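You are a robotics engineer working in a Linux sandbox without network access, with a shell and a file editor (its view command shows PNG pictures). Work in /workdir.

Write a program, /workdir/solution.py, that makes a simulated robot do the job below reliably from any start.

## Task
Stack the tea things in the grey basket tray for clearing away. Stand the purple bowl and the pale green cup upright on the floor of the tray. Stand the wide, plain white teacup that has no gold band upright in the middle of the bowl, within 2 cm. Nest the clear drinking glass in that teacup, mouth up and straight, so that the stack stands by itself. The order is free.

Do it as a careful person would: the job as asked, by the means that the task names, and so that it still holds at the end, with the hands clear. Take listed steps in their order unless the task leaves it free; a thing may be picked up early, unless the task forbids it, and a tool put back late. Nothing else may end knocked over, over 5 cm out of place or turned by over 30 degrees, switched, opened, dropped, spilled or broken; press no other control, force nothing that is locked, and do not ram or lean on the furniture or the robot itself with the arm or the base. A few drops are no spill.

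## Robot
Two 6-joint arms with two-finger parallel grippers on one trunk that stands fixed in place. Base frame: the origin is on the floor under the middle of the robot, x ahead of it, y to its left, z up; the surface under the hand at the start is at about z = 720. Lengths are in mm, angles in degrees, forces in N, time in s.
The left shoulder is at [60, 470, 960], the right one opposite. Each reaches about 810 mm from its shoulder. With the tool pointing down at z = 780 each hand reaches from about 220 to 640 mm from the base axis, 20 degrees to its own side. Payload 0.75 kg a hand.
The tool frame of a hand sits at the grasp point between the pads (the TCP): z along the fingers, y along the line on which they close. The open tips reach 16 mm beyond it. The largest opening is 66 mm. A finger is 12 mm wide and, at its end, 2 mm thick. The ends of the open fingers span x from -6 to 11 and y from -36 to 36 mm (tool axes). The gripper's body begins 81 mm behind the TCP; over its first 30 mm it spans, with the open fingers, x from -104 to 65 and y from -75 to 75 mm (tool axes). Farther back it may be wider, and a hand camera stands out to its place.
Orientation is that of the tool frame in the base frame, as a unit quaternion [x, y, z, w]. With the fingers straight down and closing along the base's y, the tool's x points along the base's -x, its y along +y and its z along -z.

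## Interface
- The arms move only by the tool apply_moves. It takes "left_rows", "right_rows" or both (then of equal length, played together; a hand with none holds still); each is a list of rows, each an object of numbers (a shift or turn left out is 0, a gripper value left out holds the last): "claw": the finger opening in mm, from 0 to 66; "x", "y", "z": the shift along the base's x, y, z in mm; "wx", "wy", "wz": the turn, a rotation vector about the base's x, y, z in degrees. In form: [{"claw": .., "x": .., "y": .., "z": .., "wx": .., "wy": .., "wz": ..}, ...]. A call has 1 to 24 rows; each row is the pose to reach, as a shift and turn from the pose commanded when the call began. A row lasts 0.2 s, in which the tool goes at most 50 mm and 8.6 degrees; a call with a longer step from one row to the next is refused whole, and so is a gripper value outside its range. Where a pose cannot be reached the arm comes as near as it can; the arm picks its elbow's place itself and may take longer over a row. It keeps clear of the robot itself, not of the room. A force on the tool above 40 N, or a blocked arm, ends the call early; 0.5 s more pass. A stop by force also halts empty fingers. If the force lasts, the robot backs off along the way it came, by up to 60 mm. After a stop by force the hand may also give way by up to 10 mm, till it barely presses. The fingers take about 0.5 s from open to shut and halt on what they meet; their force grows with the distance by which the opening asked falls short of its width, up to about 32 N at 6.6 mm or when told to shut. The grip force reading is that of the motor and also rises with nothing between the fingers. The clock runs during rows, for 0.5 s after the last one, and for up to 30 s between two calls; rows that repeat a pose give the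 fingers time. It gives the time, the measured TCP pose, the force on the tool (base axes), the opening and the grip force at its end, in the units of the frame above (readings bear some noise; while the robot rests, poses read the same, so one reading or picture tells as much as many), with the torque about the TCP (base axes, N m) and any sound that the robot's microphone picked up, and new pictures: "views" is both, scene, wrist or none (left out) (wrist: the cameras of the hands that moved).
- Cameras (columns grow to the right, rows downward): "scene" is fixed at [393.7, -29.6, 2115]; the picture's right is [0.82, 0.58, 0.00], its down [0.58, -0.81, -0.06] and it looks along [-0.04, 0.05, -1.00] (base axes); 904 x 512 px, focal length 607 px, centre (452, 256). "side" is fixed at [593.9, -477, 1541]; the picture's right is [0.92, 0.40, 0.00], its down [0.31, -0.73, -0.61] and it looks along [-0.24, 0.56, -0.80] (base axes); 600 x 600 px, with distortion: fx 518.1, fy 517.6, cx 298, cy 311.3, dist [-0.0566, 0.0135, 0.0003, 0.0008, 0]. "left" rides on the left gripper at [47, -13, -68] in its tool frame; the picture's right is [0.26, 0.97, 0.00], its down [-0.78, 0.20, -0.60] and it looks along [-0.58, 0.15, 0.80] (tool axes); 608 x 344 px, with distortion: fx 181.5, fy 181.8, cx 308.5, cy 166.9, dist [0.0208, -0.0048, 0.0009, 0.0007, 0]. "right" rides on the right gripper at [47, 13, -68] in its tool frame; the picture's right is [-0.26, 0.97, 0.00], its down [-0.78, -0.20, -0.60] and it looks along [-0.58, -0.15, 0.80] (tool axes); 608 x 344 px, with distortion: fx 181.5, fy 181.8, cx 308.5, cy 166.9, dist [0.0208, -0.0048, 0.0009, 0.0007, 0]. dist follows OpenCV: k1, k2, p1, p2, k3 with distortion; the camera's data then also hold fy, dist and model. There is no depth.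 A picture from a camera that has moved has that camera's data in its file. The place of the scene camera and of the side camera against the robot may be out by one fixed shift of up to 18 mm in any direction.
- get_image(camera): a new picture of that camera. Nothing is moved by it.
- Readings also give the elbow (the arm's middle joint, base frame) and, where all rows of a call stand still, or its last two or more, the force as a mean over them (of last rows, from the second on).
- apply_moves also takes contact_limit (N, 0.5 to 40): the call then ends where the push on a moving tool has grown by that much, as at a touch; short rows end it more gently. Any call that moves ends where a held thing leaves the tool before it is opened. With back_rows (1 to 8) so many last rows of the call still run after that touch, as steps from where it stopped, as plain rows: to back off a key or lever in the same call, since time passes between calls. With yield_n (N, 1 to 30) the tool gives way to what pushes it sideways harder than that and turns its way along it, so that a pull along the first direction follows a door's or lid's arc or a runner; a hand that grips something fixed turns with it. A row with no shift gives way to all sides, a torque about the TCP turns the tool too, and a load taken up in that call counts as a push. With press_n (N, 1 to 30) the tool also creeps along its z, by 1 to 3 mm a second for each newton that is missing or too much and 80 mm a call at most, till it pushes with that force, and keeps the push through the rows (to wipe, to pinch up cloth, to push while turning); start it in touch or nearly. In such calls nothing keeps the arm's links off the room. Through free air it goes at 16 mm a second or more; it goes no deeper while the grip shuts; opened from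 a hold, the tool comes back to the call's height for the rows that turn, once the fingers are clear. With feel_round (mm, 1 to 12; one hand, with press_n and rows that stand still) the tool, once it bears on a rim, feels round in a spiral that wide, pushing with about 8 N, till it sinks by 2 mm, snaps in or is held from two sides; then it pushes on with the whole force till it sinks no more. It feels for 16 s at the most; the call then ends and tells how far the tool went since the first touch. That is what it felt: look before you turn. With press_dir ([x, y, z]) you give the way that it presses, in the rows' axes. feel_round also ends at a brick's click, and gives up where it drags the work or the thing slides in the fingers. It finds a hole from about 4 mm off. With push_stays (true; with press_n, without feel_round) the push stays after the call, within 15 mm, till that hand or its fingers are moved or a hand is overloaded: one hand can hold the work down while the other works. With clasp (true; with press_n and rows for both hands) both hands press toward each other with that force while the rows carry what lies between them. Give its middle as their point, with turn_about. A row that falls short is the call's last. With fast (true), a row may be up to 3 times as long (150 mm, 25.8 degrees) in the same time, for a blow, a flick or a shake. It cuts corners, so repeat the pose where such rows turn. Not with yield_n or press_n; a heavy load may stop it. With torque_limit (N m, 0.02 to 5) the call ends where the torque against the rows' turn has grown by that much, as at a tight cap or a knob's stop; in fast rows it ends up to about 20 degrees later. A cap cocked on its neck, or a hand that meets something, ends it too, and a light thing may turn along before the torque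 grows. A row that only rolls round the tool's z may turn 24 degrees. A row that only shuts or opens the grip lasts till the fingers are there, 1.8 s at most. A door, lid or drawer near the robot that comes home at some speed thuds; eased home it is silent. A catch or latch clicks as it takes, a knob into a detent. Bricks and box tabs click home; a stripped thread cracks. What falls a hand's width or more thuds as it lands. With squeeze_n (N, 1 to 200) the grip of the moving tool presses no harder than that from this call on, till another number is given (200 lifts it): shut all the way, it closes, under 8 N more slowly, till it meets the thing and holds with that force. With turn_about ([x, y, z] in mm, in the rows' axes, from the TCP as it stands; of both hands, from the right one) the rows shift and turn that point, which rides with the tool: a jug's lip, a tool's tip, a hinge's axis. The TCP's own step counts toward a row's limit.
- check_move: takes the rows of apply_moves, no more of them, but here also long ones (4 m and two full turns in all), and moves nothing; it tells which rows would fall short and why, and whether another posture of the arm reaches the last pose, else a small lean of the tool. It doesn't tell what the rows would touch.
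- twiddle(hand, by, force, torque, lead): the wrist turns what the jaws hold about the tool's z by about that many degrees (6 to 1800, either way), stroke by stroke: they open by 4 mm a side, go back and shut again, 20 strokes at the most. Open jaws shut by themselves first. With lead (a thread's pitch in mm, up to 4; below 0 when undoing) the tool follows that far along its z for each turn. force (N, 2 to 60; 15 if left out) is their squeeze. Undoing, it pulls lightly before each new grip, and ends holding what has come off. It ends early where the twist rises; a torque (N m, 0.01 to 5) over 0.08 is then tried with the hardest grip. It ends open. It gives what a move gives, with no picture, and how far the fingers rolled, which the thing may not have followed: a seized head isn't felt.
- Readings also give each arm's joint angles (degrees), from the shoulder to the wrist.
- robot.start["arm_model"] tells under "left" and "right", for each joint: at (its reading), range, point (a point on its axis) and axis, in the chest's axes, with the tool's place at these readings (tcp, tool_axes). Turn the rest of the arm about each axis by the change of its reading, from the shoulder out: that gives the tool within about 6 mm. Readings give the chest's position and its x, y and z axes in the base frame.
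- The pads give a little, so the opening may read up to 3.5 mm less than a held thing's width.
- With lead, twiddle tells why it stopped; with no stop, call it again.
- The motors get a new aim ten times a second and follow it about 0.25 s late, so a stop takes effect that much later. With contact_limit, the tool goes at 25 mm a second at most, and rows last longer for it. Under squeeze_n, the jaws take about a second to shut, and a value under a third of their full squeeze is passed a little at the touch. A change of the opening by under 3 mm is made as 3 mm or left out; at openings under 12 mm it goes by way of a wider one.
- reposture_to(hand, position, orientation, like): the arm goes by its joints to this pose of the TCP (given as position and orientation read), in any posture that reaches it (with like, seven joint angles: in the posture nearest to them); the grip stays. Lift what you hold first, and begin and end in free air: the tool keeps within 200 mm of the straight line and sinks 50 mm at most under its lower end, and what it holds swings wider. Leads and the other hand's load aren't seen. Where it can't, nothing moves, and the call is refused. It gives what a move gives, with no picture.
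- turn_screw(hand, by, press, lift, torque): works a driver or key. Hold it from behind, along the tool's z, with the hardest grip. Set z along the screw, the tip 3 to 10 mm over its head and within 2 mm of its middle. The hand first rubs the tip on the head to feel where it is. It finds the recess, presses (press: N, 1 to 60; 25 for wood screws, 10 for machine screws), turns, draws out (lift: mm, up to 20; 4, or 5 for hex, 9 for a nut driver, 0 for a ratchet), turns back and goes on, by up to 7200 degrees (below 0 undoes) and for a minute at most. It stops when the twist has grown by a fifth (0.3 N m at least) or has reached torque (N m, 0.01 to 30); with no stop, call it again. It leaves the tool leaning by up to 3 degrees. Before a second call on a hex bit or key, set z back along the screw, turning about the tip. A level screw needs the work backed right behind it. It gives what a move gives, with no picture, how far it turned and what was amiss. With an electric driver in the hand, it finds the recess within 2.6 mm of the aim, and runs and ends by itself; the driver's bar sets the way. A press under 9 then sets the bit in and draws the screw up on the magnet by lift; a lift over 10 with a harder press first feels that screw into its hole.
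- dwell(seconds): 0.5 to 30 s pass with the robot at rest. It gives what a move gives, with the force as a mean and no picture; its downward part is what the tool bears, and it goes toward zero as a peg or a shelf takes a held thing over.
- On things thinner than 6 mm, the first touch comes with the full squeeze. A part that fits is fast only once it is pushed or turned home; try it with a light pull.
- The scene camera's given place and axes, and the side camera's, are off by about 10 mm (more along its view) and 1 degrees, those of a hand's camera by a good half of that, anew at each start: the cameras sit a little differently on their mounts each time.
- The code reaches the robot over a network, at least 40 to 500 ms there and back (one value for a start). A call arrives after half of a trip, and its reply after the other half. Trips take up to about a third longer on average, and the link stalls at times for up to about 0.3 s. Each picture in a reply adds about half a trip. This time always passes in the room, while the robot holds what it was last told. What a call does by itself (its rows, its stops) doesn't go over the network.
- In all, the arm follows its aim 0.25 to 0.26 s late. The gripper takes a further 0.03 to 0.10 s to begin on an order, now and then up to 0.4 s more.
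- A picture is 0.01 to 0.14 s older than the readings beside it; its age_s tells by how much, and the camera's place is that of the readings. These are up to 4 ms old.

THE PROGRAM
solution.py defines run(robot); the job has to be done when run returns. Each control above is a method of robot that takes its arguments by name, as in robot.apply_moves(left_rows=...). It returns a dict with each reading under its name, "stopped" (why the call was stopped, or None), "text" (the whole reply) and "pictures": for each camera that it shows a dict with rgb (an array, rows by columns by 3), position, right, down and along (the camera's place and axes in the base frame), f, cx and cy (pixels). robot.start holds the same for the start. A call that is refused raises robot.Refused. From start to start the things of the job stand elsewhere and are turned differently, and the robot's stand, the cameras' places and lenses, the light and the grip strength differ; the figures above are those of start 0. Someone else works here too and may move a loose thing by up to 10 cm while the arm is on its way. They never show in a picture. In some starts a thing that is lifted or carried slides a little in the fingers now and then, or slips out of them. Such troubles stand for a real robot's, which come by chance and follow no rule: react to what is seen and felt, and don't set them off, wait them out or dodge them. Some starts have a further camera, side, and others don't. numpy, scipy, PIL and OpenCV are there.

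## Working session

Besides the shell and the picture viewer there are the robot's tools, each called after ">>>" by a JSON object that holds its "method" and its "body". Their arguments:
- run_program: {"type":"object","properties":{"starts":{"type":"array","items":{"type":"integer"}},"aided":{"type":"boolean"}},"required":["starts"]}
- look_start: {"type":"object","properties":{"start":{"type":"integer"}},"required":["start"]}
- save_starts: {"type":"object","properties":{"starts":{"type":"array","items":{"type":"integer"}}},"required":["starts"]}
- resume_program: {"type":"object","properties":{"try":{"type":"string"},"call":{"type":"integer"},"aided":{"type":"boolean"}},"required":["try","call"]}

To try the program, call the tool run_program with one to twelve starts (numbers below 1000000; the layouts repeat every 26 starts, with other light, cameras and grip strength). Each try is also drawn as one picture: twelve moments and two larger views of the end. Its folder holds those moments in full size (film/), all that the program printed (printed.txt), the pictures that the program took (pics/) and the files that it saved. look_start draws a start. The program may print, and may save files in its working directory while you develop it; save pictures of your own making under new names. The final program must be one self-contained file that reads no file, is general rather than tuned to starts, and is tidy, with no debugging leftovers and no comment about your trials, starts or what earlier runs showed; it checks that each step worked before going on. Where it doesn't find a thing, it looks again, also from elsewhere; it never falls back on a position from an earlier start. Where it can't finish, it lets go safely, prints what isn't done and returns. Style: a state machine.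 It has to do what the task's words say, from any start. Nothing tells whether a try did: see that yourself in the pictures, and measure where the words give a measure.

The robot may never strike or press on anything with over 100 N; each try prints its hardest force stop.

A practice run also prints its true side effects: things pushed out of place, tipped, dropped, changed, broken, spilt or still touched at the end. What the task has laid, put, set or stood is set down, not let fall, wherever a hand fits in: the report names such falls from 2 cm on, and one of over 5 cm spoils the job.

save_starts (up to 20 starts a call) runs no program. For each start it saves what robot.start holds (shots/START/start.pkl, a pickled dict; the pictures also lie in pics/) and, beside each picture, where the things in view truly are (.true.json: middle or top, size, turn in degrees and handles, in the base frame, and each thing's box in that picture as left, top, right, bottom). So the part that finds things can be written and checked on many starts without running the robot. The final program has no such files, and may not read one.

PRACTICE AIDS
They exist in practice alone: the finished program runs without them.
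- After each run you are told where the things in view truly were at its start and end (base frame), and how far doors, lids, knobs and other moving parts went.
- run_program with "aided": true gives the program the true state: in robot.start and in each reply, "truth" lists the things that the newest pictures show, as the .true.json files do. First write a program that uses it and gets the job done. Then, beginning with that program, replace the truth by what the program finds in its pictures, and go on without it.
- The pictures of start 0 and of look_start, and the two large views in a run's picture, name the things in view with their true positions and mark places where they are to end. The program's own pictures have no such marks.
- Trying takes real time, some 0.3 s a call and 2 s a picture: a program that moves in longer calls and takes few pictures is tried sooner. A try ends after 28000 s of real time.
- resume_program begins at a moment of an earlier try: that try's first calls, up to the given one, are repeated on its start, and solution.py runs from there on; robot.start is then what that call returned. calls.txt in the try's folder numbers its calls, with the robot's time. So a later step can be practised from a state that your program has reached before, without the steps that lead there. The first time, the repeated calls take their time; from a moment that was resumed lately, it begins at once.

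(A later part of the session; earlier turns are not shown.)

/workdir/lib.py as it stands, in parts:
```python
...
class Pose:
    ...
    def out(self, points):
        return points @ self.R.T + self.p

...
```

>>> {"method": "run_program", "body": {"starts": [163,168,169,170,171,172,173,174], "aided": true}}

```text
start 163: the program ran to its end; ended at 474 s after 234 calls; force stops 1, the hardest at 40 N; side effects: none; picture: runs/043_start163/film.png
truly, at the start (base frame, mm): purple plastic bowl middle [319.0, 280.0, 760.0], turned -168.0 degrees; grey basket tray top [453.0, -52.0, 723.0], turned 93.0 degrees; gold-banded cup middle [435.0, -304.0, 755.0], turned -90.0 degrees; teacup middle [520.0, 178.0, 751.0], turned -90.0 degrees; purple tub top [319.0, 280.0, 724.0], turned -168.0 degrees; drinking glass middle [320.0, -290.0, 774.0], turned -90.0 degrees; teacup top [520.0, 190.0, 727.0], turned -90.0 degrees; grey basket tray middle [453.0, -52.0, 754.0], turned 93.0 degrees; small paper scrap middle [654.0, -73.0, 721.0], its own corners [[649.0, -62.0, 721.0], [649.0, -84.0, 721.0], [659.0, -84.0, 721.0], [659.0, -62.0, 720.0]], 100% lying open; pink tea box lid middle [520.0, -455.0, 765.0], turned 25.0 degrees; pink tea box middle [520.0, -455.0, 743.0], turned 25.0 degrees; gold-banded cup middle [750.0, -264.0, 755.0], turned -90.0 degrees; black napkin holder middle [675.0, -385.0, 757.0], turned -140.0 degrees
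truly, at the end (base frame, mm): purple plastic bowl middle [388.0, -31.0, 763.0], turned 72.0 degrees; grey basket tray top [453.0, -52.0, 723.0], turned 93.0 degrees; gold-banded cup middle [529.0, -98.0, 758.0], turned 42.0 degrees; teacup middle [386.0, -39.0, 758.0], turned -136.0 degrees; purple tub top [388.0, -31.0, 727.0], turned 72.0 degrees; drinking glass middle [394.0, -30.0, 793.0], turned -105.0 degrees; teacup top [394.0, -30.0, 734.0], turned -136.0 degrees; pink tea box lid middle [520.0, -455.0, 765.0], turned 25.0 degrees; left zip lip middle [231.0, -645.0, 723.0], turned -86.0 degrees; pink tea box middle [520.0, -455.0, 743.0], turned 25.0 degrees; clear zip bag middle [298.0, -700.0, 727.0]; middle zip lip middle [235.0, -705.0, 723.0], turned -86.0 degrees; pink sugar box lid middle [565.0, -550.0, 765.0], turned 28.0 degrees; pink sugar box middle [565.0, -550.0, 743.0], turned 28.0 degrees; right zip lip middle [239.0, -764.0, 723.0], turned -86.0 degrees
truly, parts that move: bag clip catch turns from 0 (shut) to 35 (open) degrees: -0 at the start, -0 to -0 on the way, -0 at the end; bag clip arm turns from 0 (shut) to 70 (open) degrees: 0 at the start, 0 to 0 on the way, 0 at the end
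lift: staged fall

start 168: the program ran to its end; ended at 499 s after 221 calls; force stops 0; side effects: none; picture: runs/043_start168/film.png
truly, at the start (base frame, mm): purple plastic bowl middle [360.0, 211.0, 760.0], turned -89.0 degrees; grey basket tray top [440.0, -50.0, 723.0], turned -90.0 degrees; gold-banded cup middle [435.0, -304.0, 755.0], turned -90.0 degrees; teacup middle [520.0, 178.0, 751.0], turned -90.0 degrees; purple tub top [360.0, 211.0, 724.0], turned -89.0 degrees; drinking glass middle [320.0, -290.0, 774.0], turned -90.0 degrees; teacup top [520.0, 190.0, 727.0], turned -90.0 degrees; grey basket tray middle [440.0, -50.0, 754.0], turned -90.0 degrees; paper napkin middle [627.0, 354.0, 725.0], its own corners [[582.0, 407.0, 724.0], [599.0, 290.0, 725.0], [672.0, 300.0, 725.0], [656.0, 417.0, 725.0]], 100% lying open; paper napkin middle [630.0, 357.0, 724.0], its own corners [[587.0, 412.0, 724.0], [599.0, 294.0, 724.0], [673.0, 302.0, 724.0], [660.0, 419.0, 724.0]], 100% lying open; paper napkin middle [636.0, 349.0, 724.0], its own corners [[599.0, 408.0, 724.0], [599.0, 290.0, 724.0], [673.0, 290.0, 724.0], [673.0, 408.0, 724.0]], 100% lying open; small paper scrap middle [654.0, -73.0, 721.0], its own corners [[649.0, -62.0, 721.0], [649.0, -84.0, 721.0], [659.0, -84.0, 721.0], [659.0, -62.0, 720.0]], 100% lying open
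truly, at the end (base frame, mm): purple plastic bowl middle [377.0, -27.0, 763.0], turned 170.0 degrees; grey basket tray top [441.0, -49.0, 723.0], turned -90.0 degrees; gold-banded cup middle [519.0, -102.0, 758.0], turned 24.0 degrees; teacup middle [378.0, -42.0, 758.0], turned -132.0 degrees; purple tub top [377.0, -27.0, 727.0], turned 170.0 degrees; drinking glass middle [384.0, -30.0, 792.0], turned 39.0 degrees; teacup top [386.0, -33.0, 734.0], turned -132.0 degrees; pink tea box lid middle [520.0, -455.0, 765.0], turned 25.0 degrees; left zip lip middle [231.0, -645.0, 723.0], turned -86.0 degrees; pink tea box middle [520.0, -455.0, 743.0], turned 25.0 degrees; clear zip bag middle [298.0, -700.0, 727.0]; middle zip lip middle [235.0, -705.0, 723.0], turned -86.0 degrees; pink sugar box lid middle [565.0, -550.0, 765.0], turned 28.0 degrees; pink sugar box middle [565.0, -550.0, 743.0], turned 28.0 degrees; right zip lip middle [239.0, -764.0, 723.0], turned -86.0 degrees
truly, parts that move: bag clip catch turns from 0 (shut) to 35 (open) degrees: -0 at the start, -0 to -0 on the way, -0 at the end; bag clip arm turns from 0 (shut) to 70 (open) degrees: 0 at the start, 0 to 0 on the way, 0 at the end
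approach: the drinking glass is not where it was
lift: staged fall

start 169: the program ran to its end; ended at 597 s after 267 calls; force stops 0; side effects: none; picture: runs/043_start169/film.png
truly, at the start (base frame, mm): purple plastic bowl middle [294.0, 326.0, 760.0], turned 50.0 degrees; grey basket tray top [440.0, 0.0, 723.0], turned -90.0 degrees; gold-banded cup middle [435.0, -254.0, 755.0], turned -90.0 degrees; teacup middle [520.0, 228.0, 751.0], turned -90.0 degrees; purple tub top [294.0, 326.0, 724.0], turned 50.0 degrees; drinking glass middle [320.0, -240.0, 774.0], turned -90.0 degrees; teacup top [520.0, 240.0, 727.0], turned -90.0 degrees; grey basket tray middle [440.0, 0.0, 754.0], turned -90.0 degrees; paper napkin middle [627.0, 403.0, 725.0], its own corners [[582.0, 457.0, 724.0], [599.0, 340.0, 725.0], [672.0, 350.0, 725.0], [656.0, 467.0, 725.0]], 100% lying open; paper napkin middle [630.0, 407.0, 724.0], its own corners [[587.0, 461.0, 724.0], [599.0, 344.0, 724.0], [673.0, 352.0, 724.0], [661.0, 469.0, 724.0]], 100% lying open; paper napkin middle [636.0, 399.0, 724.0], its own corners [[600.0, 458.0, 724.0], [599.0, 340.0, 724.0], [673.0, 340.0, 724.0], [674.0, 458.0, 724.0]], 100% lying open
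truly, at the end (base frame, mm): purple plastic bowl middle [375.0, -3.0, 763.0], turned -116.0 degrees; grey basket tray top [440.0, 0.0, 723.0], turned -90.0 degrees; gold-banded cup middle [527.0, -47.0, 758.0], turned 47.0 degrees; teacup middle [375.0, -17.0, 758.0], turned -118.0 degrees; purple tub top [375.0, -3.0, 727.0], turned -116.0 degrees; drinking glass middle [381.0, -5.0, 793.0], turned 80.0 degrees; teacup top [381.0, -6.0, 734.0], turned -118.0 degrees; left zip lip middle [231.0, -595.0, 723.0], turned -86.0 degrees; clear zip bag middle [298.0, -650.0, 727.0]; pink tea box lid middle [520.0, -405.0, 765.0], turned 25.0 degrees; middle zip lip middle [235.0, -655.0, 723.0], turned -86.0 degrees; pink tea box middle [520.0, -405.0, 743.0], turned 25.0 degrees; pink sugar box lid middle [565.0, -500.0, 765.0], turned 28.0 degrees; right zip lip middle [239.0, -714.0, 723.0], turned -86.0 degrees; bag clip arm middle [482.0, -614.0, 725.0], turned to 0.0 degrees (shut 0.0, open 70.0); yellow bag clip middle [483.0, -619.0, 725.0], turned 62.0 degrees
truly, parts that move: bag clip arm turns from 0 (shut) to 70 (open) degrees: 0 at the start, 0 to 0 on the way, 0 at the end; bag clip catch turns from 0 (shut) to 35 (open) degrees: -0 at the start, -0 to -0 on the way, -0 at the end
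lift: staged fall
turn_round: the right arm was stopped: stopped in row 9 (right hand): the held thing left the tool; the commanded pose is now the measured one

start 170: the program ran to its end; ended at 498 s after 260 calls; force stops 1, the hardest at 40 N; side effects: none; picture: runs/043_start170/film.png
truly, at the start (base frame, mm): purple plastic bowl middle [306.0, 253.0, 760.0], turned 148.0 degrees; grey basket tray top [421.0, -46.0, 723.0], turned -85.0 degrees; gold-banded cup middle [435.0, -304.0, 755.0], turned -90.0 degrees; teacup middle [520.0, 178.0, 751.0], turned -90.0 degrees; purple tub top [306.0, 253.0, 724.0], turned 148.0 degrees; drinking glass middle [320.0, -290.0, 774.0], turned -90.0 degrees; teacup top [520.0, 190.0, 727.0], turned -90.0 degrees; grey basket tray middle [421.0, -46.0, 754.0], turned -85.0 degrees; paper napkin middle [627.0, 354.0, 725.0], its own corners [[582.0, 407.0, 724.0], [599.0, 290.0, 725.0], [672.0, 300.0, 725.0], [656.0, 417.0, 725.0]], 100% lying open; paper napkin middle [636.0, 349.0, 724.0], its own corners [[599.0, 408.0, 724.0], [599.0, 290.0, 724.0], [673.0, 290.0, 724.0], [673.0, 408.0, 724.0]], 100% lying open
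truly, at the end (base frame, mm): purple plastic bowl middle [364.0, -30.0, 763.0], turned 163.0 degrees; grey basket tray top [421.0, -46.0, 723.0], turned -85.0 degrees; gold-banded cup middle [510.0, -87.0, 758.0], turned 44.0 degrees; teacup middle [366.0, -40.0, 758.0], turned -131.0 degrees; purple tub top [364.0, -30.0, 727.0], turned 163.0 degrees; drinking glass middle [374.0, -30.0, 793.0], turned 93.0 degrees; teacup top [374.0, -31.0, 734.0], turned -131.0 degrees; pink tea box lid middle [520.0, -455.0, 765.0], turned 25.0 degrees; left zip lip middle [231.0, -645.0, 723.0], turned -86.0 degrees; pink tea box middle [520.0, -455.0, 743.0], turned 25.0 degrees; clear zip bag middle [298.0, -700.0, 727.0]; pink sugar box lid middle [565.0, -550.0, 765.0], turned 28.0 degrees; middle zip lip middle [235.0, -705.0, 723.0], turned -86.0 degrees; pink sugar box middle [565.0, -550.0, 743.0], turned 28.0 degrees; bag clip arm middle [482.0, -663.0, 725.0], turned to 0.0 degrees (shut 0.0, open 70.0); yellow bag clip middle [483.0, -669.0, 725.0], turned 62.0 degrees
truly, parts that move: bag clip arm turns from 0 (shut) to 70 (open) degrees: 0 at the start, 0 to 0 on the way, 0 at the end; bag clip catch turns from 0 (shut) to 35 (open) degrees: -0 at the start, -0 to -0 on the way, -0 at the end
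lift: staged fall
carry: the right arm was stopped: stopped in row 9 (right hand): the held thing left the tool; the commanded pose is now the measured one

start 171: the program ran to its end; ended at 520 s after 236 calls; force stops 0; side effects: none; picture: runs/043_start171/film.png
truly, at the start (base frame, mm): purple plastic bowl middle [296.0, 297.0, 760.0], turned -151.0 degrees; grey basket tray top [440.0, 0.0, 723.0], turned -90.0 degrees; gold-banded cup middle [435.0, -254.0, 755.0], turned -90.0 degrees; teacup middle [520.0, 228.0, 751.0], turned -90.0 degrees; purple tub top [296.0, 297.0, 724.0], turned -151.0 degrees; drinking glass middle [320.0, -240.0, 774.0], turned -90.0 degrees; teacup top [520.0, 240.0, 727.0], turned -90.0 degrees; grey basket tray middle [440.0, 0.0, 754.0], turned -90.0 degrees
truly, at the end (base frame, mm): purple plastic bowl middle [377.0, -5.0, 763.0], turned 59.0 degrees; grey basket tray top [440.0, 0.0, 723.0], turned -90.0 degrees; gold-banded cup middle [526.0, -50.0, 758.0], turned 29.0 degrees; teacup middle [379.0, -15.0, 758.0], turned -121.0 degrees; purple tub top [377.0, -5.0, 727.0], turned 59.0 degrees; drinking glass middle [385.0, -4.0, 793.0], turned -60.0 degrees; teacup top [386.0, -5.0, 734.0], turned -121.0 degrees; left zip lip middle [231.0, -595.0, 723.0], turned -86.0 degrees; pink tea box lid middle [520.0, -405.0, 765.0], turned 25.0 degrees; clear zip bag middle [298.0, -650.0, 727.0]; middle zip lip middle [235.0, -655.0, 723.0], turned -86.0 degrees; pink tea box middle [520.0, -405.0, 743.0], turned 25.0 degrees; pink sugar box lid middle [565.0, -500.0, 765.0], turned 28.0 degrees; bag clip catch middle [505.0, -572.0, 725.0], turned to -0.0 degrees (shut 0.0, open 35.0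); bag clip arm middle [482.0, -614.0, 725.0], turned to 0.0 degrees (shut 0.0, open 70.0); right zip lip middle [239.0, -714.0, 723.0], turned -86.0 degrees
truly, parts that move: bag clip arm turns from 0 (shut) to 70 (open) degrees: 0 at the start, 0 to 0 on the way, 0 at the end; bag clip catch turns from 0 (shut) to 35 (open) degrees: -0 at the start, -0 to -0 on the way, -0 at the end
lift: staged fall

start 172: the program ran to its end; ended at 482 s after 247 calls; force stops 0; side effects: none; picture: runs/043_start172/film.png
truly, at the start (base frame, mm): purple plastic bowl middle [291.0, 324.0, 760.0], turned -78.0 degrees; grey basket tray top [379.0, -23.0, 723.0], turned 98.0 degrees; gold-banded cup middle [435.0, -254.0, 755.0], turned -90.0 degrees; teacup middle [520.0, 228.0, 751.0], turned -90.0 degrees; purple tub top [291.0, 324.0, 724.0], turned -78.0 degrees; drinking glass middle [320.0, -240.0, 774.0], turned -90.0 degrees; teacup top [520.0, 240.0, 727.0], turned -90.0 degrees; grey basket tray middle [379.0, -23.0, 754.0], turned 98.0 degrees
truly, at the end (base frame, mm): purple plastic bowl middle [317.0, -18.0, 763.0], turned -47.0 degrees; grey basket tray top [379.0, -23.0, 723.0], turned 98.0 degrees; gold-banded cup middle [468.0, -60.0, 758.0], turned 44.0 degrees; teacup middle [317.0, -26.0, 758.0], turned -116.0 degrees; purple tub top [317.0, -18.0, 727.0], turned -47.0 degrees; drinking glass middle [323.0, -15.0, 793.0], turned 7.0 degrees; teacup top [323.0, -15.0, 734.0], turned -116.0 degrees; left zip lip middle [231.0, -595.0, 723.0], turned -86.0 degrees; clear zip bag middle [298.0, -650.0, 727.0]; middle zip lip middle [235.0, -655.0, 723.0], turned -86.0 degrees; pink tea box lid middle [520.0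, -405.0, 765.0], turned 25.0 degrees; pink tea box middle [520.0, -405.0, 743.0], turned 25.0 degrees; right zip lip middle [239.0, -714.0, 723.0], turned -86.0 degrees; pink sugar box lid middle [565.0, -500.0, 765.0], turned 28.0 degrees; bag clip catch middle [505.0, -572.0, 725.0], turned to -0.0 degrees (shut 0.0, open 35.0); bag clip arm middle [482.0, -614.0, 725.0], turned to 0.0 degrees (shut 0.0, open 70.0)
truly, parts that move: bag clip catch turns from 0 (shut) to 35 (open) degrees: -0 at the start, -0 to -0 on the way, -0 at the end; bag clip arm turns from 0 (shut) to 70 (open) degrees: 0 at the start, 0 to 0 on the way, 0 at the end
lift: staged fall
approach: the drinking glass is not where it was

start 173: the program ran to its end; ended at 585 s after 262 calls; force stops 0; side effects: cup tipped; cup was dropped, not set down; gold-banded cup was let fall 6 cm into its place; picture: runs/043_start173/film.png
truly, at the start (base frame, mm): purple plastic bowl middle [312.0, 361.0, 760.0], turned 114.0 degrees; grey basket tray top [402.0, 52.0, 723.0], turned 91.0 degrees; gold-banded cup middle [435.0, -204.0, 755.0], turned -90.0 degrees; teacup middle [520.0, 278.0, 751.0], turned -90.0 degrees; purple tub top [312.0, 361.0, 724.0], turned 114.0 degrees; drinking glass middle [320.0, -190.0, 774.0], turned -90.0 degrees; teacup top [520.0, 290.0, 727.0], turned -90.0 degrees; grey basket tray middle [402.0, 52.0, 754.0], turned 91.0 degrees; small paper scrap middle [654.0, 27.0, 721.0], its own corners [[649.0, 38.0, 721.0], [649.0, 16.0, 721.0], [659.0, 16.0, 721.0], [659.0, 38.0, 720.0]], 100% lying open; pink tea box lid middle [520.0, -355.0, 765.0], turned 25.0 degrees; pink tea box middle [520.0, -355.0, 743.0], turned 25.0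 degrees
truly, at the end (base frame, mm): purple plastic bowl middle [337.0, 32.0, 763.0], turned 115.0 degrees; grey basket tray top [402.0, 54.0, 723.0], turned 91.0 degrees; gold-banded cup middle [327.0, -151.0, 745.0], turned -123.0 degrees; teacup middle [338.0, 20.0, 758.0], turned -118.0 degrees; purple tub top [337.0, 32.0, 727.0], turned 115.0 degrees; drinking glass middle [343.0, 31.0, 793.0], turned 74.0 degrees; teacup top [343.0, 30.0, 734.0], turned -118.0 degrees; left zip lip middle [231.0, -545.0, 723.0], turned -86.0 degrees; clear zip bag middle [298.0, -600.0, 727.0]; middle zip lip middle [235.0, -605.0, 723.0], turned -86.0 degrees; pink tea box lid middle [520.0, -355.0, 765.0], turned 25.0 degrees; right zip lip middle [239.0, -664.0, 723.0], turned -86.0 degrees; bag clip arm middle [482.0, -563.0, 725.0], turned to 0.0 degrees (shut 0.0, open 70.0); bag clip catch middle [505.0, -522.0, 725.0], turned to -0.0 degrees (shut 0.0, open 35.0); yellow bag clip middle [483.0, -569.0, 725.0], turned 62.0 degrees; pink sugar box lid middle [565.0, -450.0, 765.0], turned 28.0 degrees
truly, parts that move: bag clip arm turns from 0 (shut) to 70 (open) degrees: 0 at the start, 0 to 0 on the way, 0 at the end; bag clip catch turns from 0 (shut) to 35 (open) degrees: -0 at the start, -0 to -0 on the way, -0 at the end
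carry: the right arm was stopped: stopped in row 11 (right hand): the held thing left the tool; the commanded pose is now the measured one
plan: no grip on the pale green cup will do
plan: no grip on the pale green cup will do
plan: no grip on the pale green cup will do
plan: no grip on the pale green cup will do
plan: no grip on the pale green cup will do
plan: no grip on the pale green cup will do
plan: no grip on the pale green cup will do
plan: no grip on the pale green cup will do
plan: no grip on the pale green cup will do
lift: staged fall
check: the drinking glass is not where it was
approach: the drinking glass is not where it was
carry: the right arm was stopped: stopped in row 8 (right hand): the held thing left the tool; the commanded pose is now the measured one
Not done: the pale green cup does not stand in the grey tray.

start 174: the program ran to its end; ended at 390 s after 213 calls; force stops 0; side effects: none; picture: runs/043_start174/film.png
truly, at the start (base frame, mm): purple plastic bowl middle [282.0, 353.0, 760.0], turned -127.0 degrees; grey basket tray top [403.0, -18.0, 723.0], turned -85.0 degrees; gold-banded cup middle [435.0, -254.0, 755.0], turned -90.0 degrees; teacup middle [520.0, 228.0, 751.0], turned -90.0 degrees; purple tub top [282.0, 353.0, 724.0], turned -127.0 degrees; drinking glass middle [320.0, -240.0, 774.0], turned -90.0 degrees; teacup top [520.0, 240.0, 727.0], turned -90.0 degrees; grey basket tray middle [403.0, -18.0, 754.0], turned -85.0 degrees; paper napkin middle [627.0, 404.0, 725.0], its own corners [[582.0, 457.0, 724.0], [599.0, 340.0, 725.0], [672.0, 350.0, 725.0], [656.0, 467.0, 725.0]], 100% lying open; paper napkin middle [630.0, 407.0, 724.0], its own corners [[587.0, 462.0, 724.0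], [599.0, 344.0, 724.0], [673.0, 352.0, 724.0], [660.0, 469.0, 724.0]], 100% lying open; paper napkin middle [636.0, 399.0, 724.0], its own corners [[599.0, 458.0, 724.0], [599.0, 340.0, 724.0], [673.0, 340.0, 724.0], [673.0, 458.0, 724.0]], 100% lying open; small paper scrap middle [654.0, -23.0, 721.0], its own corners [[649.0, -12.0, 721.0], [649.0, -34.0, 721.0], [659.0, -34.0, 721.0], [659.0, -12.0, 720.0]], 100% lying open
truly, at the end (base frame, mm): purple plastic bowl middle [339.0, -7.0, 763.0], turned -83.0 degrees; grey basket tray top [403.0, -18.0, 723.0], turned -85.0 degrees; gold-banded cup middle [487.0, -62.0, 758.0], turned 34.0 degrees; teacup middle [340.0, -14.0, 758.0], turned -118.0 degrees; purple tub top [339.0, -7.0, 727.0], turned -83.0 degrees; drinking glass middle [346.0, -3.0, 793.0], turned 17.0 degrees; teacup top [346.0, -3.0, 734.0], turned -118.0 degrees; left zip lip middle [231.0, -595.0, 723.0], turned -86.0 degrees; pink tea box lid middle [520.0, -405.0, 765.0], turned 25.0 degrees; clear zip bag middle [298.0, -650.0, 727.0]; middle zip lip middle [235.0, -655.0, 723.0], turned -86.0 degrees; pink tea box middle [520.0, -405.0, 743.0], turned 25.0 degrees; pink sugar box lid middle [565.0, -500.0, 765.0], turned 28.0 degrees; bag clip catch middle [505.0, -572.0, 725.0], turned to -0.0 degrees (shut 0.0, open 35.0); bag clip arm middle [482.0, -613.0, 725.0], turned to 0.0 degrees (shut 0.0, open 70.0); right zip lip middle [239.0, -714.0, 723.0], turned -86.0 degrees
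truly, parts that move: bag clip arm turns from 0 (shut) to 70 (open) degrees: 0 at the start, 0 to 0 on the way, 0 at the end; bag clip catch turns from 0 (shut) to 35 (open) degrees: -0 at the start, -0 to -0 on the way, -0 at the end
lift: staged fall
```

```bash
cd /workdir && grep -n -E "TROUBLE|==" runs/043_start173/trace.txt | sed -n 14,40p | cut -c1-200; grep -n -i -E "cup" runs/043_start173/trace.txt | sed -n 25,60p | cut -c1-220; ls runs/043_start173/film runs/043_start173/pics | head -40
```

```text
109: 59 == plan cup cpu 8
111: 59 == approach cup cpu 11
122: 65 == take cup cpu 12
127: 68 == lift cup cpu 12
133: 70 == carry cup cpu 12
135: 72 !! TROUBLE carry the right arm was stopped: stopped in row 11 (right hand): the held thing left the tool; the commanded pose is now the measured one
136: 72 == recover cup cpu 12
138: 73 == retrace cup cpu 12
143: 78 == choose cup cpu 13
160: 81 == plan cup cpu 16
161: 81 !! TROUBLE plan no grip on the pale green cup will do
162: 81 == recover cup cpu 17
163: 81 == choose cup cpu 17
166: 83 == plan cup cpu 17
167: 83 !! TROUBLE plan no grip on the pale green cup will do
168: 83 == recover cup cpu 18
169: 83 == choose cup cpu 18
172: 85 == plan cup cpu 18
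173: 85 !! TROUBLE plan no grip on the pale green cup will do
174: 85 == recover cup cpu 18
175: 85 == choose cup cpu 18
178: 87 == plan cup cpu 19
179: 87 !! TROUBLE plan no grip on the pale green cup will do
180: 87 == recover cup cpu 19
181: 87 == choose cup cpu 19
184: 89 == plan cup cpu 19
185: 89 !! TROUBLE plan no grip on the pale green cup will do
117: 63   fit#44 right tray 88/0.69 cup 54/0.81 glass 109/0.74
118: 63  at cup [ 438.3 -187.9  720.3   -0.    -0.   -92. ] TRUE [ 435.  -189.5  720. ] tilt 0 yaw -90.0
120: 65   fit#45 right tray 77/0.62 bowl 11/0.82 cup 58/0.88 glass 120/0.68
121: 65  at cup [ 438.2 -187.9  720.3   -0.    -0.   -92. ] TRUE [ 435.  -189.5  720. ] tilt 0 yaw -90.0
122: 65 == take cup cpu 12
124: 67   fit#46 right tray 64/0.73 bowl 0/0.00 cup 71/0.94 glass 112/0.93
125: 67  at cup [ 438.3 -188.2  720.4   -0.    -0.   -92. ] TRUE [ 435.  -189.5  720. ] tilt 0 yaw -90.0
127: 68 == lift cup cpu 12
131: 70   fit#49 right cup 45/0.96
132: 70  held cup [-0.7  0.1  2.1  0.7 -0.4 -0.5] [ 438.2 -190.   744.1   -0.7   -0.5  -92.8] TRUE [ 433.5 -190.5  742. ] tilt 3 yaw -92.0
133: 70 == carry cup cpu 12
136: 72 == recover cup cpu 12
138: 73 == retrace cup cpu 12
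140: 75   fit#50 right tray 48/0.96 bowl 21/0.90 teacup 0/0.00 glass 86/0.84
142: 78   fit#51 right tray 67/0.75 bowl 8/1.00 teacup 14/0.57 glass 121/0.68
143: 78 == choose cup cpu 13
145: 80   fit#52 scene tray 193/0.97 bowl 96/1.00 teacup 42/1.00 glass 109/0.68
146: 81   fit#53 side tray 171/0.91 bowl 75/0.88 teacup 38/0.95 glass 97/0.65
147: 81   fit#54 right cup 31/0.55 cup 7/0.29 cup 32/0.34 cup 25/0.60
148: 81   guess cup [ 355. -125.  720.    0.    0.    0.] -> 0.45 [ 356.  -128.3  719.4   -0.2   -2.2    0. ]
149: 81   fit#55 right cup 39/0.72 cup 7/0.43 cup 33/0.82 cup 30/1.00
150: 81   guess cup [ 384.  -153.9  751.3  -65.4  -58.9    0. ] -> 0.71 [ 383.5 -149.7  751.6  -63.7  -59.8    1.1]
151: 81   fit#56 right cup 40/0.72 cup 8/0.50 cup 32/0.81 cup 29/1.00
152: 81   guess cup [ 387.6 -143.9  751.3  -51.7  -71.2   -0. ] -> 0.75 [ 383.7 -149.4  751.5  -63.4  -60.1  -10. ]
153: 81   fit#57 right cup 40/0.65 cup 8/0.75 cup 36/0.56 cup 31/0.68
154: 81   guess cup [ 327.9 -101.5  751.3   51.7   71.2   -0. ] -> 0.62 [332.1 -95.6 750.8  64.8  63.2  -9.6]
155: 81   fit#58 right cup 39/0.69 cup 8/0.50 cup 35/0.83 cup 29/1.00
156: 81   guess cup [ 373.6 -157.1  751.3  -76.2  -44.    -0. ] -> 0.78 [ 383.3 -149.8  751.7  -64.6  -59.7   12.2]
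157: 81   fit#59 right cup 38/0.71 cup 8/0.75 cup 32/0.44 cup 27/0.78
158: 81   guess cup [331.5 -97.5 751.3  65.4  58.9  -0. ] -> 0.63 [333.  -95.1 751.1  65.6  61.9   1.3]
159: 81  locate cup 4 True [ 383.3 -149.8  751.7  -64.6  -59.7  -91.8] TRUE [ 360.1 -121.6  703. ] tilt 87 yaw -134.0
160: 81 == plan cup cpu 16
161: 81 !! TROUBLE plan no grip on the pale green cup will do
162: 81 == recover cup cpu 17
163: 81 == choose cup cpu 17
164: 82   fit#60 scene tray 193/0.99 bowl 96/1.00 teacup 42/1.00 cup 29/1.00 glass 109/0.63
runs/043_start173/film:
00_0s.png
01_35s.png
02_75s.png
03_115s.png
04_186s.png
05_199s.png
06_259s.png
07_342s.png
08_428s.png
09_465s.png
10_548s.png
11_585s.png

runs/043_start173/pics:
000_left.json
000_left.png
000_right.json
000_right.png
000_scene.json
000_scene.png
000_side.json
000_side.png
004_scene.json
004_scene.png
007_left.json
007_left.png
009_left.json
009_left.png
014_left.json
014_left.png
016_left.json
016_left.png
022_right.json
022_right.png
024_right.json
024_right.png
029_right.json
029_right.png
031_right.json
```

View /workdir/runs/043_start173/film.png

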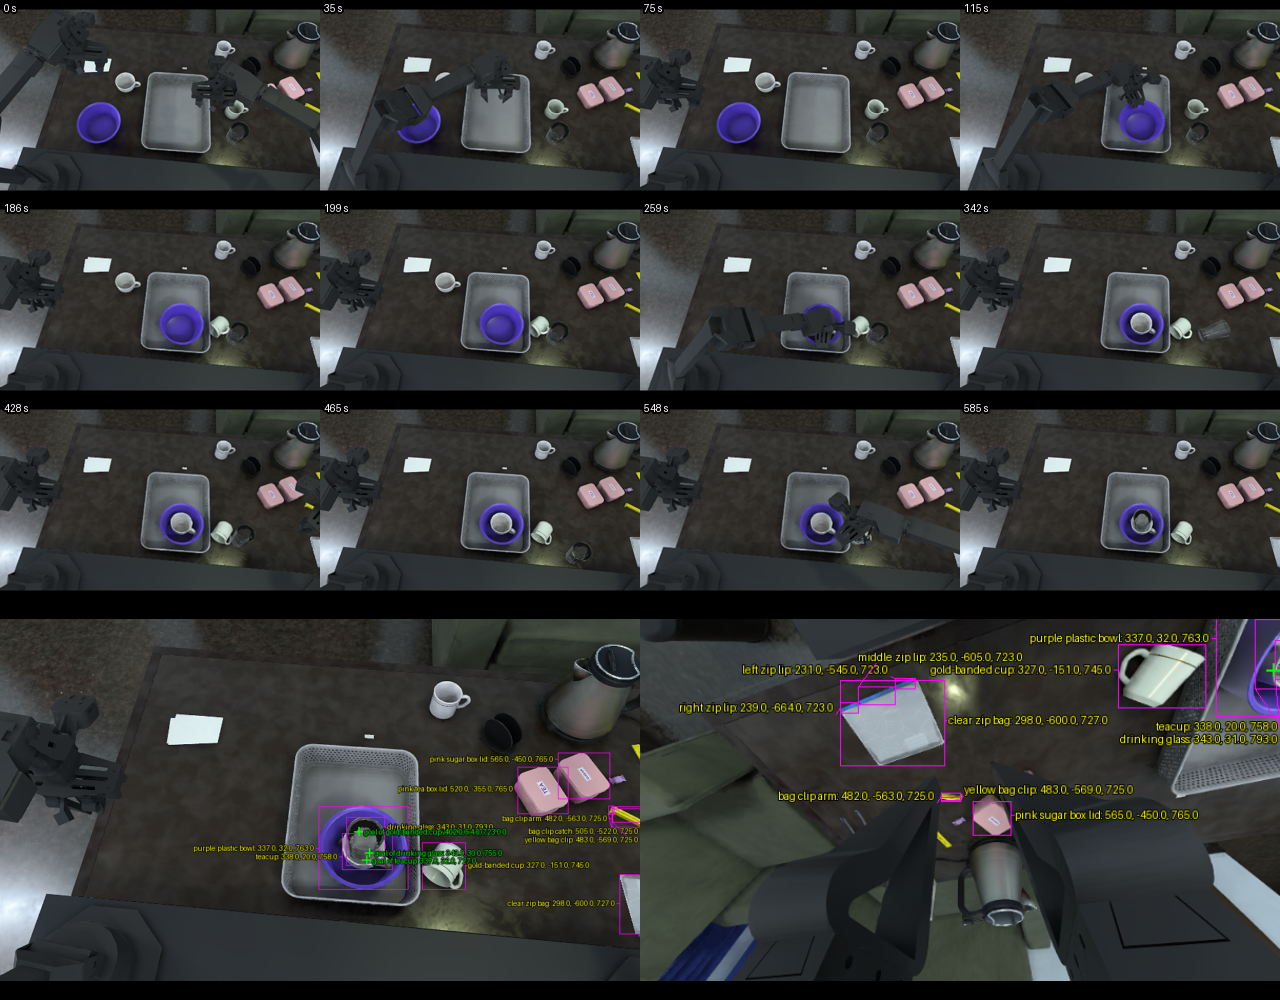

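```bash
cd /workdir && for d in runs/*; do if [ -f $d/trace.txt ]; then python3 - $d <<'E'
import sys,re
d=sys.argv[1]; T=open(d+'/trace.txt').read().split('\n'); nm=None; out=[]
for l in T:
    m=re.match(r'\s*\d+ == (\w+) (\w+)',l)
    if m: st,nm=m.groups()
    if 'TROUBLE' in l and ('left the tool' in l or 'left the fingers' in l): out.append(st+'/'+nm)
P=open(d+'/printed.txt').read()
if out: print(d,out,'NOTDONE' if 'Not done' in P else '', 'staged' if 'staged' in P else '')
E
fi; done; ls runs | wc -l; ls runs/*/trace.txt | wc -l; grep -l "left the" runs/*/printed.txt | wc -l
```

```text
runs/013_start3 ['carry/teacup'] NOTDONE 
runs/015_start59 ['carry/glass']  
runs/015_start60 ['carry/teacup'] NOTDONE 
runs/017_start52 ['carry/cup'] NOTDONE 
runs/021_start34 ['recover/teacup']  
runs/027_start2 ['carry/glass']  staged
runs/038_start512927 ['carry/cup']  
runs/038_start999331 ['carry/glass'] NOTDONE 
runs/039_start999331 ['lift/glass']  
runs/041_start860155 ['carry/glass']  
runs/042_start166 ['carry/glass', 'carry/glass']  staged
runs/043_start169 ['turn_round/glass']  staged
runs/043_start170 ['carry/glass']  staged
runs/043_start173 ['carry/cup', 'carry/glass'] NOTDONE staged
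281
231
17Traceback (most recent call last):
  File "<stdin>", line 7, in <module>
FileNotFoundError: [Errno 2] No such file or directory: 'runs/rep/printed.txt'
```

```bash
cd /workdir && cat src/p4_scan.py src/p5_arm.py; cat fault.py | head -40; cat stage.py | head -60
```

```text
# --------------------------------------------------------- table-wide scan

PITCH = 2.5
GRID = np.stack(np.meshgrid(np.arange(150, 860, PITCH), np.arange(-620, 620, PITCH), indexing="ij"), -1)


def plan_edges(view, z):
    """A picture laid flat on the level z: its edges as doubled angles, and where it shows anything."""
    level = np.dstack([GRID, np.full(GRID.shape[:2], z)])
    pixels = view.project(level).astype(np.float32)
    plan = cv2.remap(np.log(view.rgb + 15), pixels, None, cv2.INTER_LINEAR)
    slope = np.gradient(plan, axis=0) + 1j * np.gradient(plan, axis=1)
    field = (slope ** 2).mean(2) / ((np.abs(slope) ** 2).mean(2) + 0.04 ** 2)
    shown = view.shows(pixels) & view.overlooks(level)
    return field * shown, shown


def rim_stencil(shape, yaw):
    """The edges that a vessel's rim should make in such a plan."""
    cells = int((np.linalg.norm(shape.core) + shape.radius) / PITCH) + 3
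    steps = np.arange(-cells, cells + 1) * PITCH
    own = (steps[:, None] + 1j * steps) * np.exp(-1j * yaw * RAD)
    spoke = (own.real - np.clip(own.real, -shape.core[0], shape.core[0])
             + 1j * (own.imag - np.clip(own.imag, -shape.core[1], shape.core[1])))
    weight = np.exp(-0.5 * ((np.abs(spoke) - shape.radius + 1) / 1.8) ** 2)
    return weight / weight.sum() * np.exp(2j * (np.angle(spoke) + yaw * RAD))


def correlate(image, stencil):
    return cv2.filter2D(image.astype(np.float32), -1, stencil, borderType=cv2.BORDER_CONSTANT)


def scan(views, shape, count):
    """The likeliest places of a vessel's rim over the whole table, as (score, pose)."""
    plans = [plan_edges(view, TABLE_Z + shape.height) for view in views]
    yaws = np.arange(0, 180, 3) if shape.core.any() else [0]
    scores = []
    for yaw in yaws:
        stencil = rim_stencil(shape, yaw)
        matches = [correlate(field.real, stencil.real) + correlate(field.imag, stencil.imag)
                   for field, _ in plans]
        seen = correlate(sum(shown for _, shown in plans), np.abs(stencil))
        scores.append(sum(0.3 * match + 0.7 * maximum_filter(match, 3) for match in matches) / (seen + 0.3))
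    best, turned = np.max(scores, 0), np.argmax(scores, 0)
    peaks = np.argwhere((best == maximum_filter(best, 13)) & (best > 0.1))
    peaks = sorted(map(tuple, peaks), key=lambda cell: -best[cell])[:count]
    return [(best[cell], Pose(np.r_[GRID[cell], TABLE_Z], turn(UP * yaws[turned[cell]]))) for cell in peaks]


def scan_fallen(views, shape, centre, doubt, count):
    """The likeliest poses of a vessel that lies on its side near a point.

    doubt tells what speaks against the vessel's filling each set of points.
    """
    shifts, found = np.array(list(product(range(-150, 151, 6), range(-150, 151, 6), [0])), float), []
    for way in range(0, 360, 12):
        pose = shape.laid(centre, way)
        scores = -doubt(pose.out(shape.bulk) + shifts[:, None])
        for view in views:
            edges = outline(view, shape.channel, shape, pose, [])
            some = slice(None, None, len(edges.points) // 30 + 1)
            pixels = view.project(edges.points[some] + shifts[:, None])
            evidence = edge_evidence(view, shape.channel, pixels, edges.normals[some], 2) * view.shows(pixels)
            scores += evidence.sum(1) / (evidence.shape[1] + 3) / len(views)
        found.append((scores.max(), pose.shifted(shifts[np.argmax(scores)])))
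    return [pose for _, pose in sorted(found, key=lambda entry: -entry[0])[:count]]


def with_handle(views, shape, pose):
    """A vessel's pose, spun about its axis to where a handle stands out light beside it."""
    options = [pose @ Pose(np.zeros(3), turn(UP * yaw)) for yaw in range(0, 360, 4)]
    points = np.array([option.out(shape.handle_points[1:-1]) for option in options])
    total, count = 0, 8
    for view in views:
        body = np.zeros_like(view.hidden)
        cv2.fillConvexPoly(body, cv2.convexHull(view.project(pose.out(shape.points)).astype(np.int32)), 1)
        pixels = view.project(points)
        aside = unit(np.gradient(pixels, axis=1))[..., ::-1] * [-1, 1] * 12 * view.scale(pose.p)
        rails = np.array([pixels, pixels - aside, pixels + aside])
        free = view.shows(rails).all(0) & (view.sample(cv2.dilate(body, None), pixels) == 0)
        light = view.sample(view.channels["clear"], rails)
        total += (np.clip((light[0] - light[1:].max(0)) / 25, -0.3, 1) * free).sum(1)
        count += free.sum(1)
    return options[np.argmax(total / count - (points[..., 2].min(1) < TABLE_Z - 5))]


# -------------------------------------------------------------------- arms

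class Arm:
    """One arm. Its poses are true ones: the readings corrected by what the pictures have shown.

    A soft joint sags under the weight that it bears and trails by its friction, so commands lead by both.
    SAG and DRAG are in degrees for each mm by which a degree of the joint lifts the tool.
    """

    SAG = np.array([0, 0.17, 0.06, 0, 0, 0])
    DRAG = np.array([0, 0.115, 0, 0, 0, 0])
    FRICTION = np.array([0.18, 0.2, 0.43, 0.13, 0.2, 0.17])
    LONGEST_CALL = 21

    def __init__(self, world, name):
        self.world, self.belief, self.name = world, world.belief, name
        start = world.reply
        chest = Pose(start["chest position"], squared(np.array(start["chest axes"]).T))
        self.chain = Chain(start["arm_model"][name], chest)
        self.rest = Pose([270, 450 * HANDS[name], 1040], DOWN)
        self.trend = np.zeros(6)

    def forget(self):
        self.belief.set(self.name + " joints", 0, [1.2, 0.8, 1, 3, 2.5, 3])
        self.belief.set(self.name + " mount", 0, [5, 5, 4, 0.5, 0.5, 0.3])
        self.forget_play()

    def forget_play(self):
        self.belief.set(self.name + " play", 0, [1, 1, 1, 0.2, 0.2, 0.2])

    def joints(self):
        return np.array(self.world.reply[self.name + "_joint angles"])[self.chain.used]

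    def opening(self):
        return self.world.reply[self.name + "_grip_width"]

    def upward_force(self):
        return self.world.reply[self.name + "_wrist_force"][2]

    def true_pose(self, joints):
        tool, moves = self.chain.forward(joints + self.belief[self.name + " joints"])
        play = self.belief[self.name + " play"]
        return Pose(tool.p + play[:3], turn(play[3:]) @ tool.R), moves

    def pose(self):
        return self.true_pose(self.joints())[0]

    def joints_for(self, pose):
        """The readings at which the tool is truly at the pose, or None."""
        play = self.belief[self.name + " play"]
        joints = self.chain.inverse(Pose(pose.p - play[:3], turn(-play[3:]) @ pose.R))
        return None if joints is None else joints - self.belief[self.name + " joints"]

    def distance(self, points):
        """How far points lie from the shoulder, seen from above."""
        return np.linalg.norm((points - self.chain.shoulder)[..., :2], axis=-1)

    def strain(self, pose):
        """How awkward a pose is: near full stretch, folded tight, the wrist straight or the hand spun far."""
        joints = self.joints_for(pose)
        low, high = self.chain.range.T
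        if joints is None or (joints < low + 8).any() or (joints > high - 8).any():
            return np.inf
        _, _, elbow, _, wrist, spin = joints
        if elbow < 32 or wrist < 15:
            return np.inf
        return (max(0, 60 - elbow, 2 * (elbow - 113), 35 - wrist) / 10) ** 2 + (spin / 130) ** 4

    def way(self, pose, about):
        """The joints along a move.

        A point that rides with the tool goes straight, unless that would stretch or cramp the arm on the way.
        """
        now, goal = self.joints(), self.joints_for(pose)
        if goal is None:
            raise Trouble("a pose is out of the %s arm's reach" % self.name)
        here, moves = self.chain.forward(now)
        start, end = here @ Pose(about), self.chain.forward(goal)[0] @ Pose(about)
        change = Pose(end.p - start.p, end.R @ start.R.T).numbers()
        spin = (goal - now)[[0, 5]] @ moves[5, [0, 5]]
        change[5] = spin + wrap(change[5] - spin)
        count = 2 + int(max(np.linalg.norm(change[:3]) / 12, np.abs(goal - now).max() / 3))
        steps = map(Pose.of, between(np.zeros(6), change, count))
        track = self.chain.follow(now, [Pose(start.p + step.p, step.R @ start.R) @ Pose(-about) for step in steps])
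        elbow, wrist = track[:, 2], track[:, 4]
        cramp = np.max([50 - elbow, elbow - 130, 25 - wrist, 0 * wrist], 0)
        if cramp.max() > max(cramp[0], cramp[-1]) + 3 or np.abs(track[-1] - goal).max() > 3:
            return between(now, goal, count)
        return track

    def legs(self, way, speed):
        """The joints for each row along a way, in eased legs of one call each."""
        poses = [self.chain.forward(joints)[0] for joints in way]
        steps = np.array([before.error_to(after) for before, after in zip(poses, poses[1:])])
        rows = np.max([np.linalg.norm(steps[:, :3], axis=1) / speed,
                       np.linalg.norm(steps[:, 3:], axis=1) / min(6, speed / 2.5),
                       np.abs(np.diff(way[:, 3:5], axis=0)).sum(1) / 6], 0)
        passed = np.r_[0, np.cumsum(rows + 1e-6)]
        count = int(1.5 * passed[-1] / self.LONGEST_CALL) + 1
        eased = np.linspace(0, 1, max(2, int(1.5 * passed[-1] / count) + 1) + 1)
        eased -= 0.5 * np.sin(2 * np.pi * eased) / (2 * np.pi)
        return [np.transpose([np.interp((leg + eased) / count * passed[-1], passed, joint) for joint in way.T])
                for leg in range(count)]

    def command(self, joints):
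        """The pose to command for the arm to stand at these readings, given each joint's last way."""
        lift = self.chain.forward(joints)[1][2]
        lead = self.SAG * lift + self.trend * (self.FRICTION + self.DRAG * np.abs(lift))
        return self.chain.forward(joints + lead)[0]

    def move(self, pose, speed=30, claw=None, about=np.zeros(3)):
        """Go to a pose at about speed mm a row. Gives why the arm was stopped, or None."""
        for track in self.legs(self.way(pose, about), speed):
            start, steps = self.command(self.joints()), []
            moving = np.ptp(track, axis=0) > 0.12
            for row, joints in enumerate(track):
                ahead = track[min(row + 3, len(track) - 1)] - joints
                wanted = np.where(moving & (np.abs(ahead) > 0.02), np.sign(ahead), self.trend)
                self.trend += np.clip(wanted - self.trend, -0.7, 0.7) if row else wanted - self.trend
                steps.append(start.error_to(self.command(joints)))
            stopped = self.play(steps + steps[-1:], claw)
            if stopped:
                return stopped
        return None

    def play(self, steps, claw=None):
        rows = [dict(zip(("x", "y", "z", "wx", "wy", "wz"), map(float, step))) for step in steps]
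        if claw is not None:
            rows = [dict(row, claw=float(claw)) for row in rows]
        reply = self.world.robot.apply_moves(**{self.name + "_rows": rows})
        self.world.reply = self.world.robot.dwell(seconds=0.5) if reply["stopped"] else reply
        return reply["stopped"]

    def go(self, pose, speed=30, within=np.inf, **options):
        """Move through free air, then take up what the soft joints have left undone."""
        for _ in range(3):
            stopped = self.move(pose, speed, **options)
            if stopped:
                raise Trouble("the %s arm was stopped: %s" % (self.name, stopped))
            if self.miss(pose) < within:
                break

    def miss(self, pose):
        return np.linalg.norm(self.pose().error_to(pose) * [1, 1, 0.5, 1.5, 1.5, 0.5])

    def grip(self, claw):
        self.play([np.zeros(6)] * 3, claw)

    def withdraw(self, pose, speed):
        """Go to a pose, or as near to it as the arm gets without stretching out."""
        way = self.chain.shoulder - pose.out(self.chain.wrist)
        self.go(pose.shifted(unit(way) * max(0, np.linalg.norm(way) - 0.97 * self.chain.reach)), speed)

    def back_off(self, distance):
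        self.withdraw(self.pose() @ Pose(-UP * distance), 8)

    def rise(self):
        if self.pose().p[2] < CLEAR_Z - 10:
            self.withdraw(self.pose().at_height(CLEAR_Z), 20)

    def parked(self):
        return np.linalg.norm(self.pose().p - self.rest.p) < 60

    def park(self):
        if not self.parked():
            self.rise()
            self.go(self.rest)

    def lookout(self, point, height, spin=0, pitch=0):
        """A pose from which the hand's camera has a point in clear view from that far above."""
        way = bearing(point - self.chain.shoulder)
        axes = turn(UP * (way + spin * HANDS[self.name])) @ turn([0, pitch, 0]) @ DOWN
        gaze = axes @ [-0.33, 0, 0.94]
        pose = Pose(point + gaze * height / gaze[2] - axes @ HAND_CAMERA, axes)
        shifts = [heading(way) * distance for distance in np.arange(-200, 201, 20)]
        return min((pose.shifted(shift) for shift in shifts),
                   key=lambda option: self.strain(option) + (np.linalg.norm(option.p - pose.p) / 55) ** 2)

# ---- practice only: make one check of my own fail once
_KEYS={(308.0, 174.0, 1094.0): 55, (345.0, 236.0, 1011.0): 60, (362.0, 209.0, 1049.0): 3, (310.0, 172.0, 1074.0): 36, (372.0, 192.0, 1014.0): 58, (423.0, 302.0, 1052.0): 53, (323.0, 145.0, 1008.0): 59, (342.0, 242.0, 1028.0): 6, (388.0, 292.0, 1048.0): 62, (350.0, 230.0, 1079.0): 35, (304.0, 183.0, 1097.0): 2, (347.0, 233.0, 1059.0): 52, (383.0, 168.0, 968.0): 56, (376.0, 288.0, 1015.0): 61, (368.0, 292.0, 994.0): 34, (343.0, 240.0, 1054.0): 31, (378.0, 180.0, 992.0): 33, (354.0, 223.0, 1061.0): 29, (310.0, 172.0, 1050.0): 38, (323.0, 145.0, 1016.0): 7, (313.0, 165.0, 1040.0): 32, (353.0, 225.0, 1010.0): 4, (310.0, 171.0, 1056.0): 27, (340.0, 244.0, 1073.0): 1, (360.0, 214.0, 1042.0): 8, (373.0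, 246.0, 1002.0): 5, (305.0, 181.0, 1096.0): 28, (396.0, 251.0, 1009.0): 26, (445.0, 286.0, 1004.0): 57, (358.0, 216.0, 995.0): 54, (334.0, 252.0, 1064.0): 37, (390.0, 238.0, 988.0): 30}
_faults={52:('glass','again'),53:('teacup','again'),54:('cup','again'),55:('bowl','again'),56:('glass','lift'),57:('teacup','lift'),58:('glass','again'),59:('teacup','again')}
_n=[0]
def _case(job): return _faults.get(_KEYS.get(tuple(np.round(job.robot.start['left_position'],0))))
_look=Job.look
def look(s):
    r=_look(s); c=_case(s)
    if c and c[0]==s.name:
        if c[1]=='lift' and STATE[0]=='lift' and _n[0]<1: _n[0]+=1; r.discard(s.name); tr('!! FAULT',c)
        if c[1][:4]=='base' and STATE[0]=='carry' and s.base in r and np.linalg.norm((s.hanging().p-s.goal().p)[:2])<20 and _n[0]<(3 if c[1]=='base3' else 1): _n[0]+=1; r.discard(s.base); tr('!! FAULT',c)
        if c[1]=='check' and STATE[0]=='check' and _n[0]<1: _n[0]+=1; r.discard(s.name); tr('!! FAULT',c)
    return r
Job.look=look
_check=Job.check
def check(s):
    r=_check(s); c=_case(s)
    if c and c==(s.name,'again') and _n[0]<1: _n[0]+=1; s.slipped.add(s.name); tr('!! FAULT',c)
    return r
Job.check=check


# ---- practice only: stage a fallen thing by letting go of it
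import glob as _glob
_plan={}
_KEYS={(308.0, 174.0, 1094.0): 55, (345.0, 236.0, 1011.0): 60, (362.0, 209.0, 1049.0): 3, (310.0, 172.0, 1074.0): 36, (372.0, 192.0, 1014.0): 58, (423.0, 302.0, 1052.0): 53, (323.0, 145.0, 1008.0): 59, (342.0, 242.0, 1028.0): 6, (388.0, 292.0, 1048.0): 62, (350.0, 230.0, 1079.0): 35, (304.0, 183.0, 1097.0): 2, (347.0, 233.0, 1059.0): 52, (383.0, 168.0, 968.0): 56, (376.0, 288.0, 1015.0): 61, (368.0, 292.0, 994.0): 34, (343.0, 240.0, 1054.0): 31, (378.0, 180.0, 992.0): 33, (354.0, 223.0, 1061.0): 29, (310.0, 172.0, 1050.0): 38, (323.0, 145.0, 1016.0): 7, (313.0, 165.0, 1040.0): 32, (353.0, 225.0, 1010.0): 4, (310.0, 171.0, 1056.0): 27, (340.0, 244.0, 1073.0): 1, (360.0, 214.0, 1042.0): 8, (373.0, 246.0, 1002.0): 5, (305.0, 181.0, 1096.0): 28, (396.0, 251.0, 1009.0): 26, (445.0, 286.0, 1004.0): 57, (358.0, 216.0, 995.0): 54, (334.0, 252.0, 1064.0): 37, (390.0, 238.0, 988.0): 30}
_plan={26:('teacup','lift',90,42,0),27:('teacup','lift',70,42,0),29:('teacup','lift',110,30,0),30:('cup','lift',50,42,0)}

def _start_of(robot):
    key=tuple(np.round(robot.start['left_position'],0))
    return _KEYS.get(key)
_done=[False]
def _drop(job,when):
    case=_plan.get(_start_of(job.robot))
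    if not case or _done[0] or case[0]!=job.name or case[1]!=when: return
    _done[0]=True; name,_,height,tilt,way=case[:5]
    h=job.hanging().upright()
    if when=='lift': h=h.at_height(TABLE_Z+height); job.bring(h,14)
    if len(case)>5: h=h.shifted(np.array(case[5],float)); job.bring(h,14)
    tool=h@job.held.inverse(); spoke=unit((h.p-tool.p)*[1,1,0]); axis=turn(UP*way)@np.cross(UP,spoke)
    if tilt:
        o=[Pose(tool.p,turn(sg*axis*tilt)@tool.R) for sg in ((1,-1) if abs(way)==90 else (1,))]
        job.arm.go(min(o,key=job.arm.strain),14)
    job.world.put(name,job.hanging())
    job.arm.grip(50); job.arm.back_off(25); job.arm.grip(0); tr('STAGED',case,REC[0].t(name))
    raise Trouble('staged drop')
_lift,_carry=Job.lift,Job.carry
def lift(s):
    r=_lift(s); _drop(s,'lift'); return r
def carry(s):
    r=_carry(s); _drop(s,'carry'); return r
Job.lift,Job.carry=lift,carry
```

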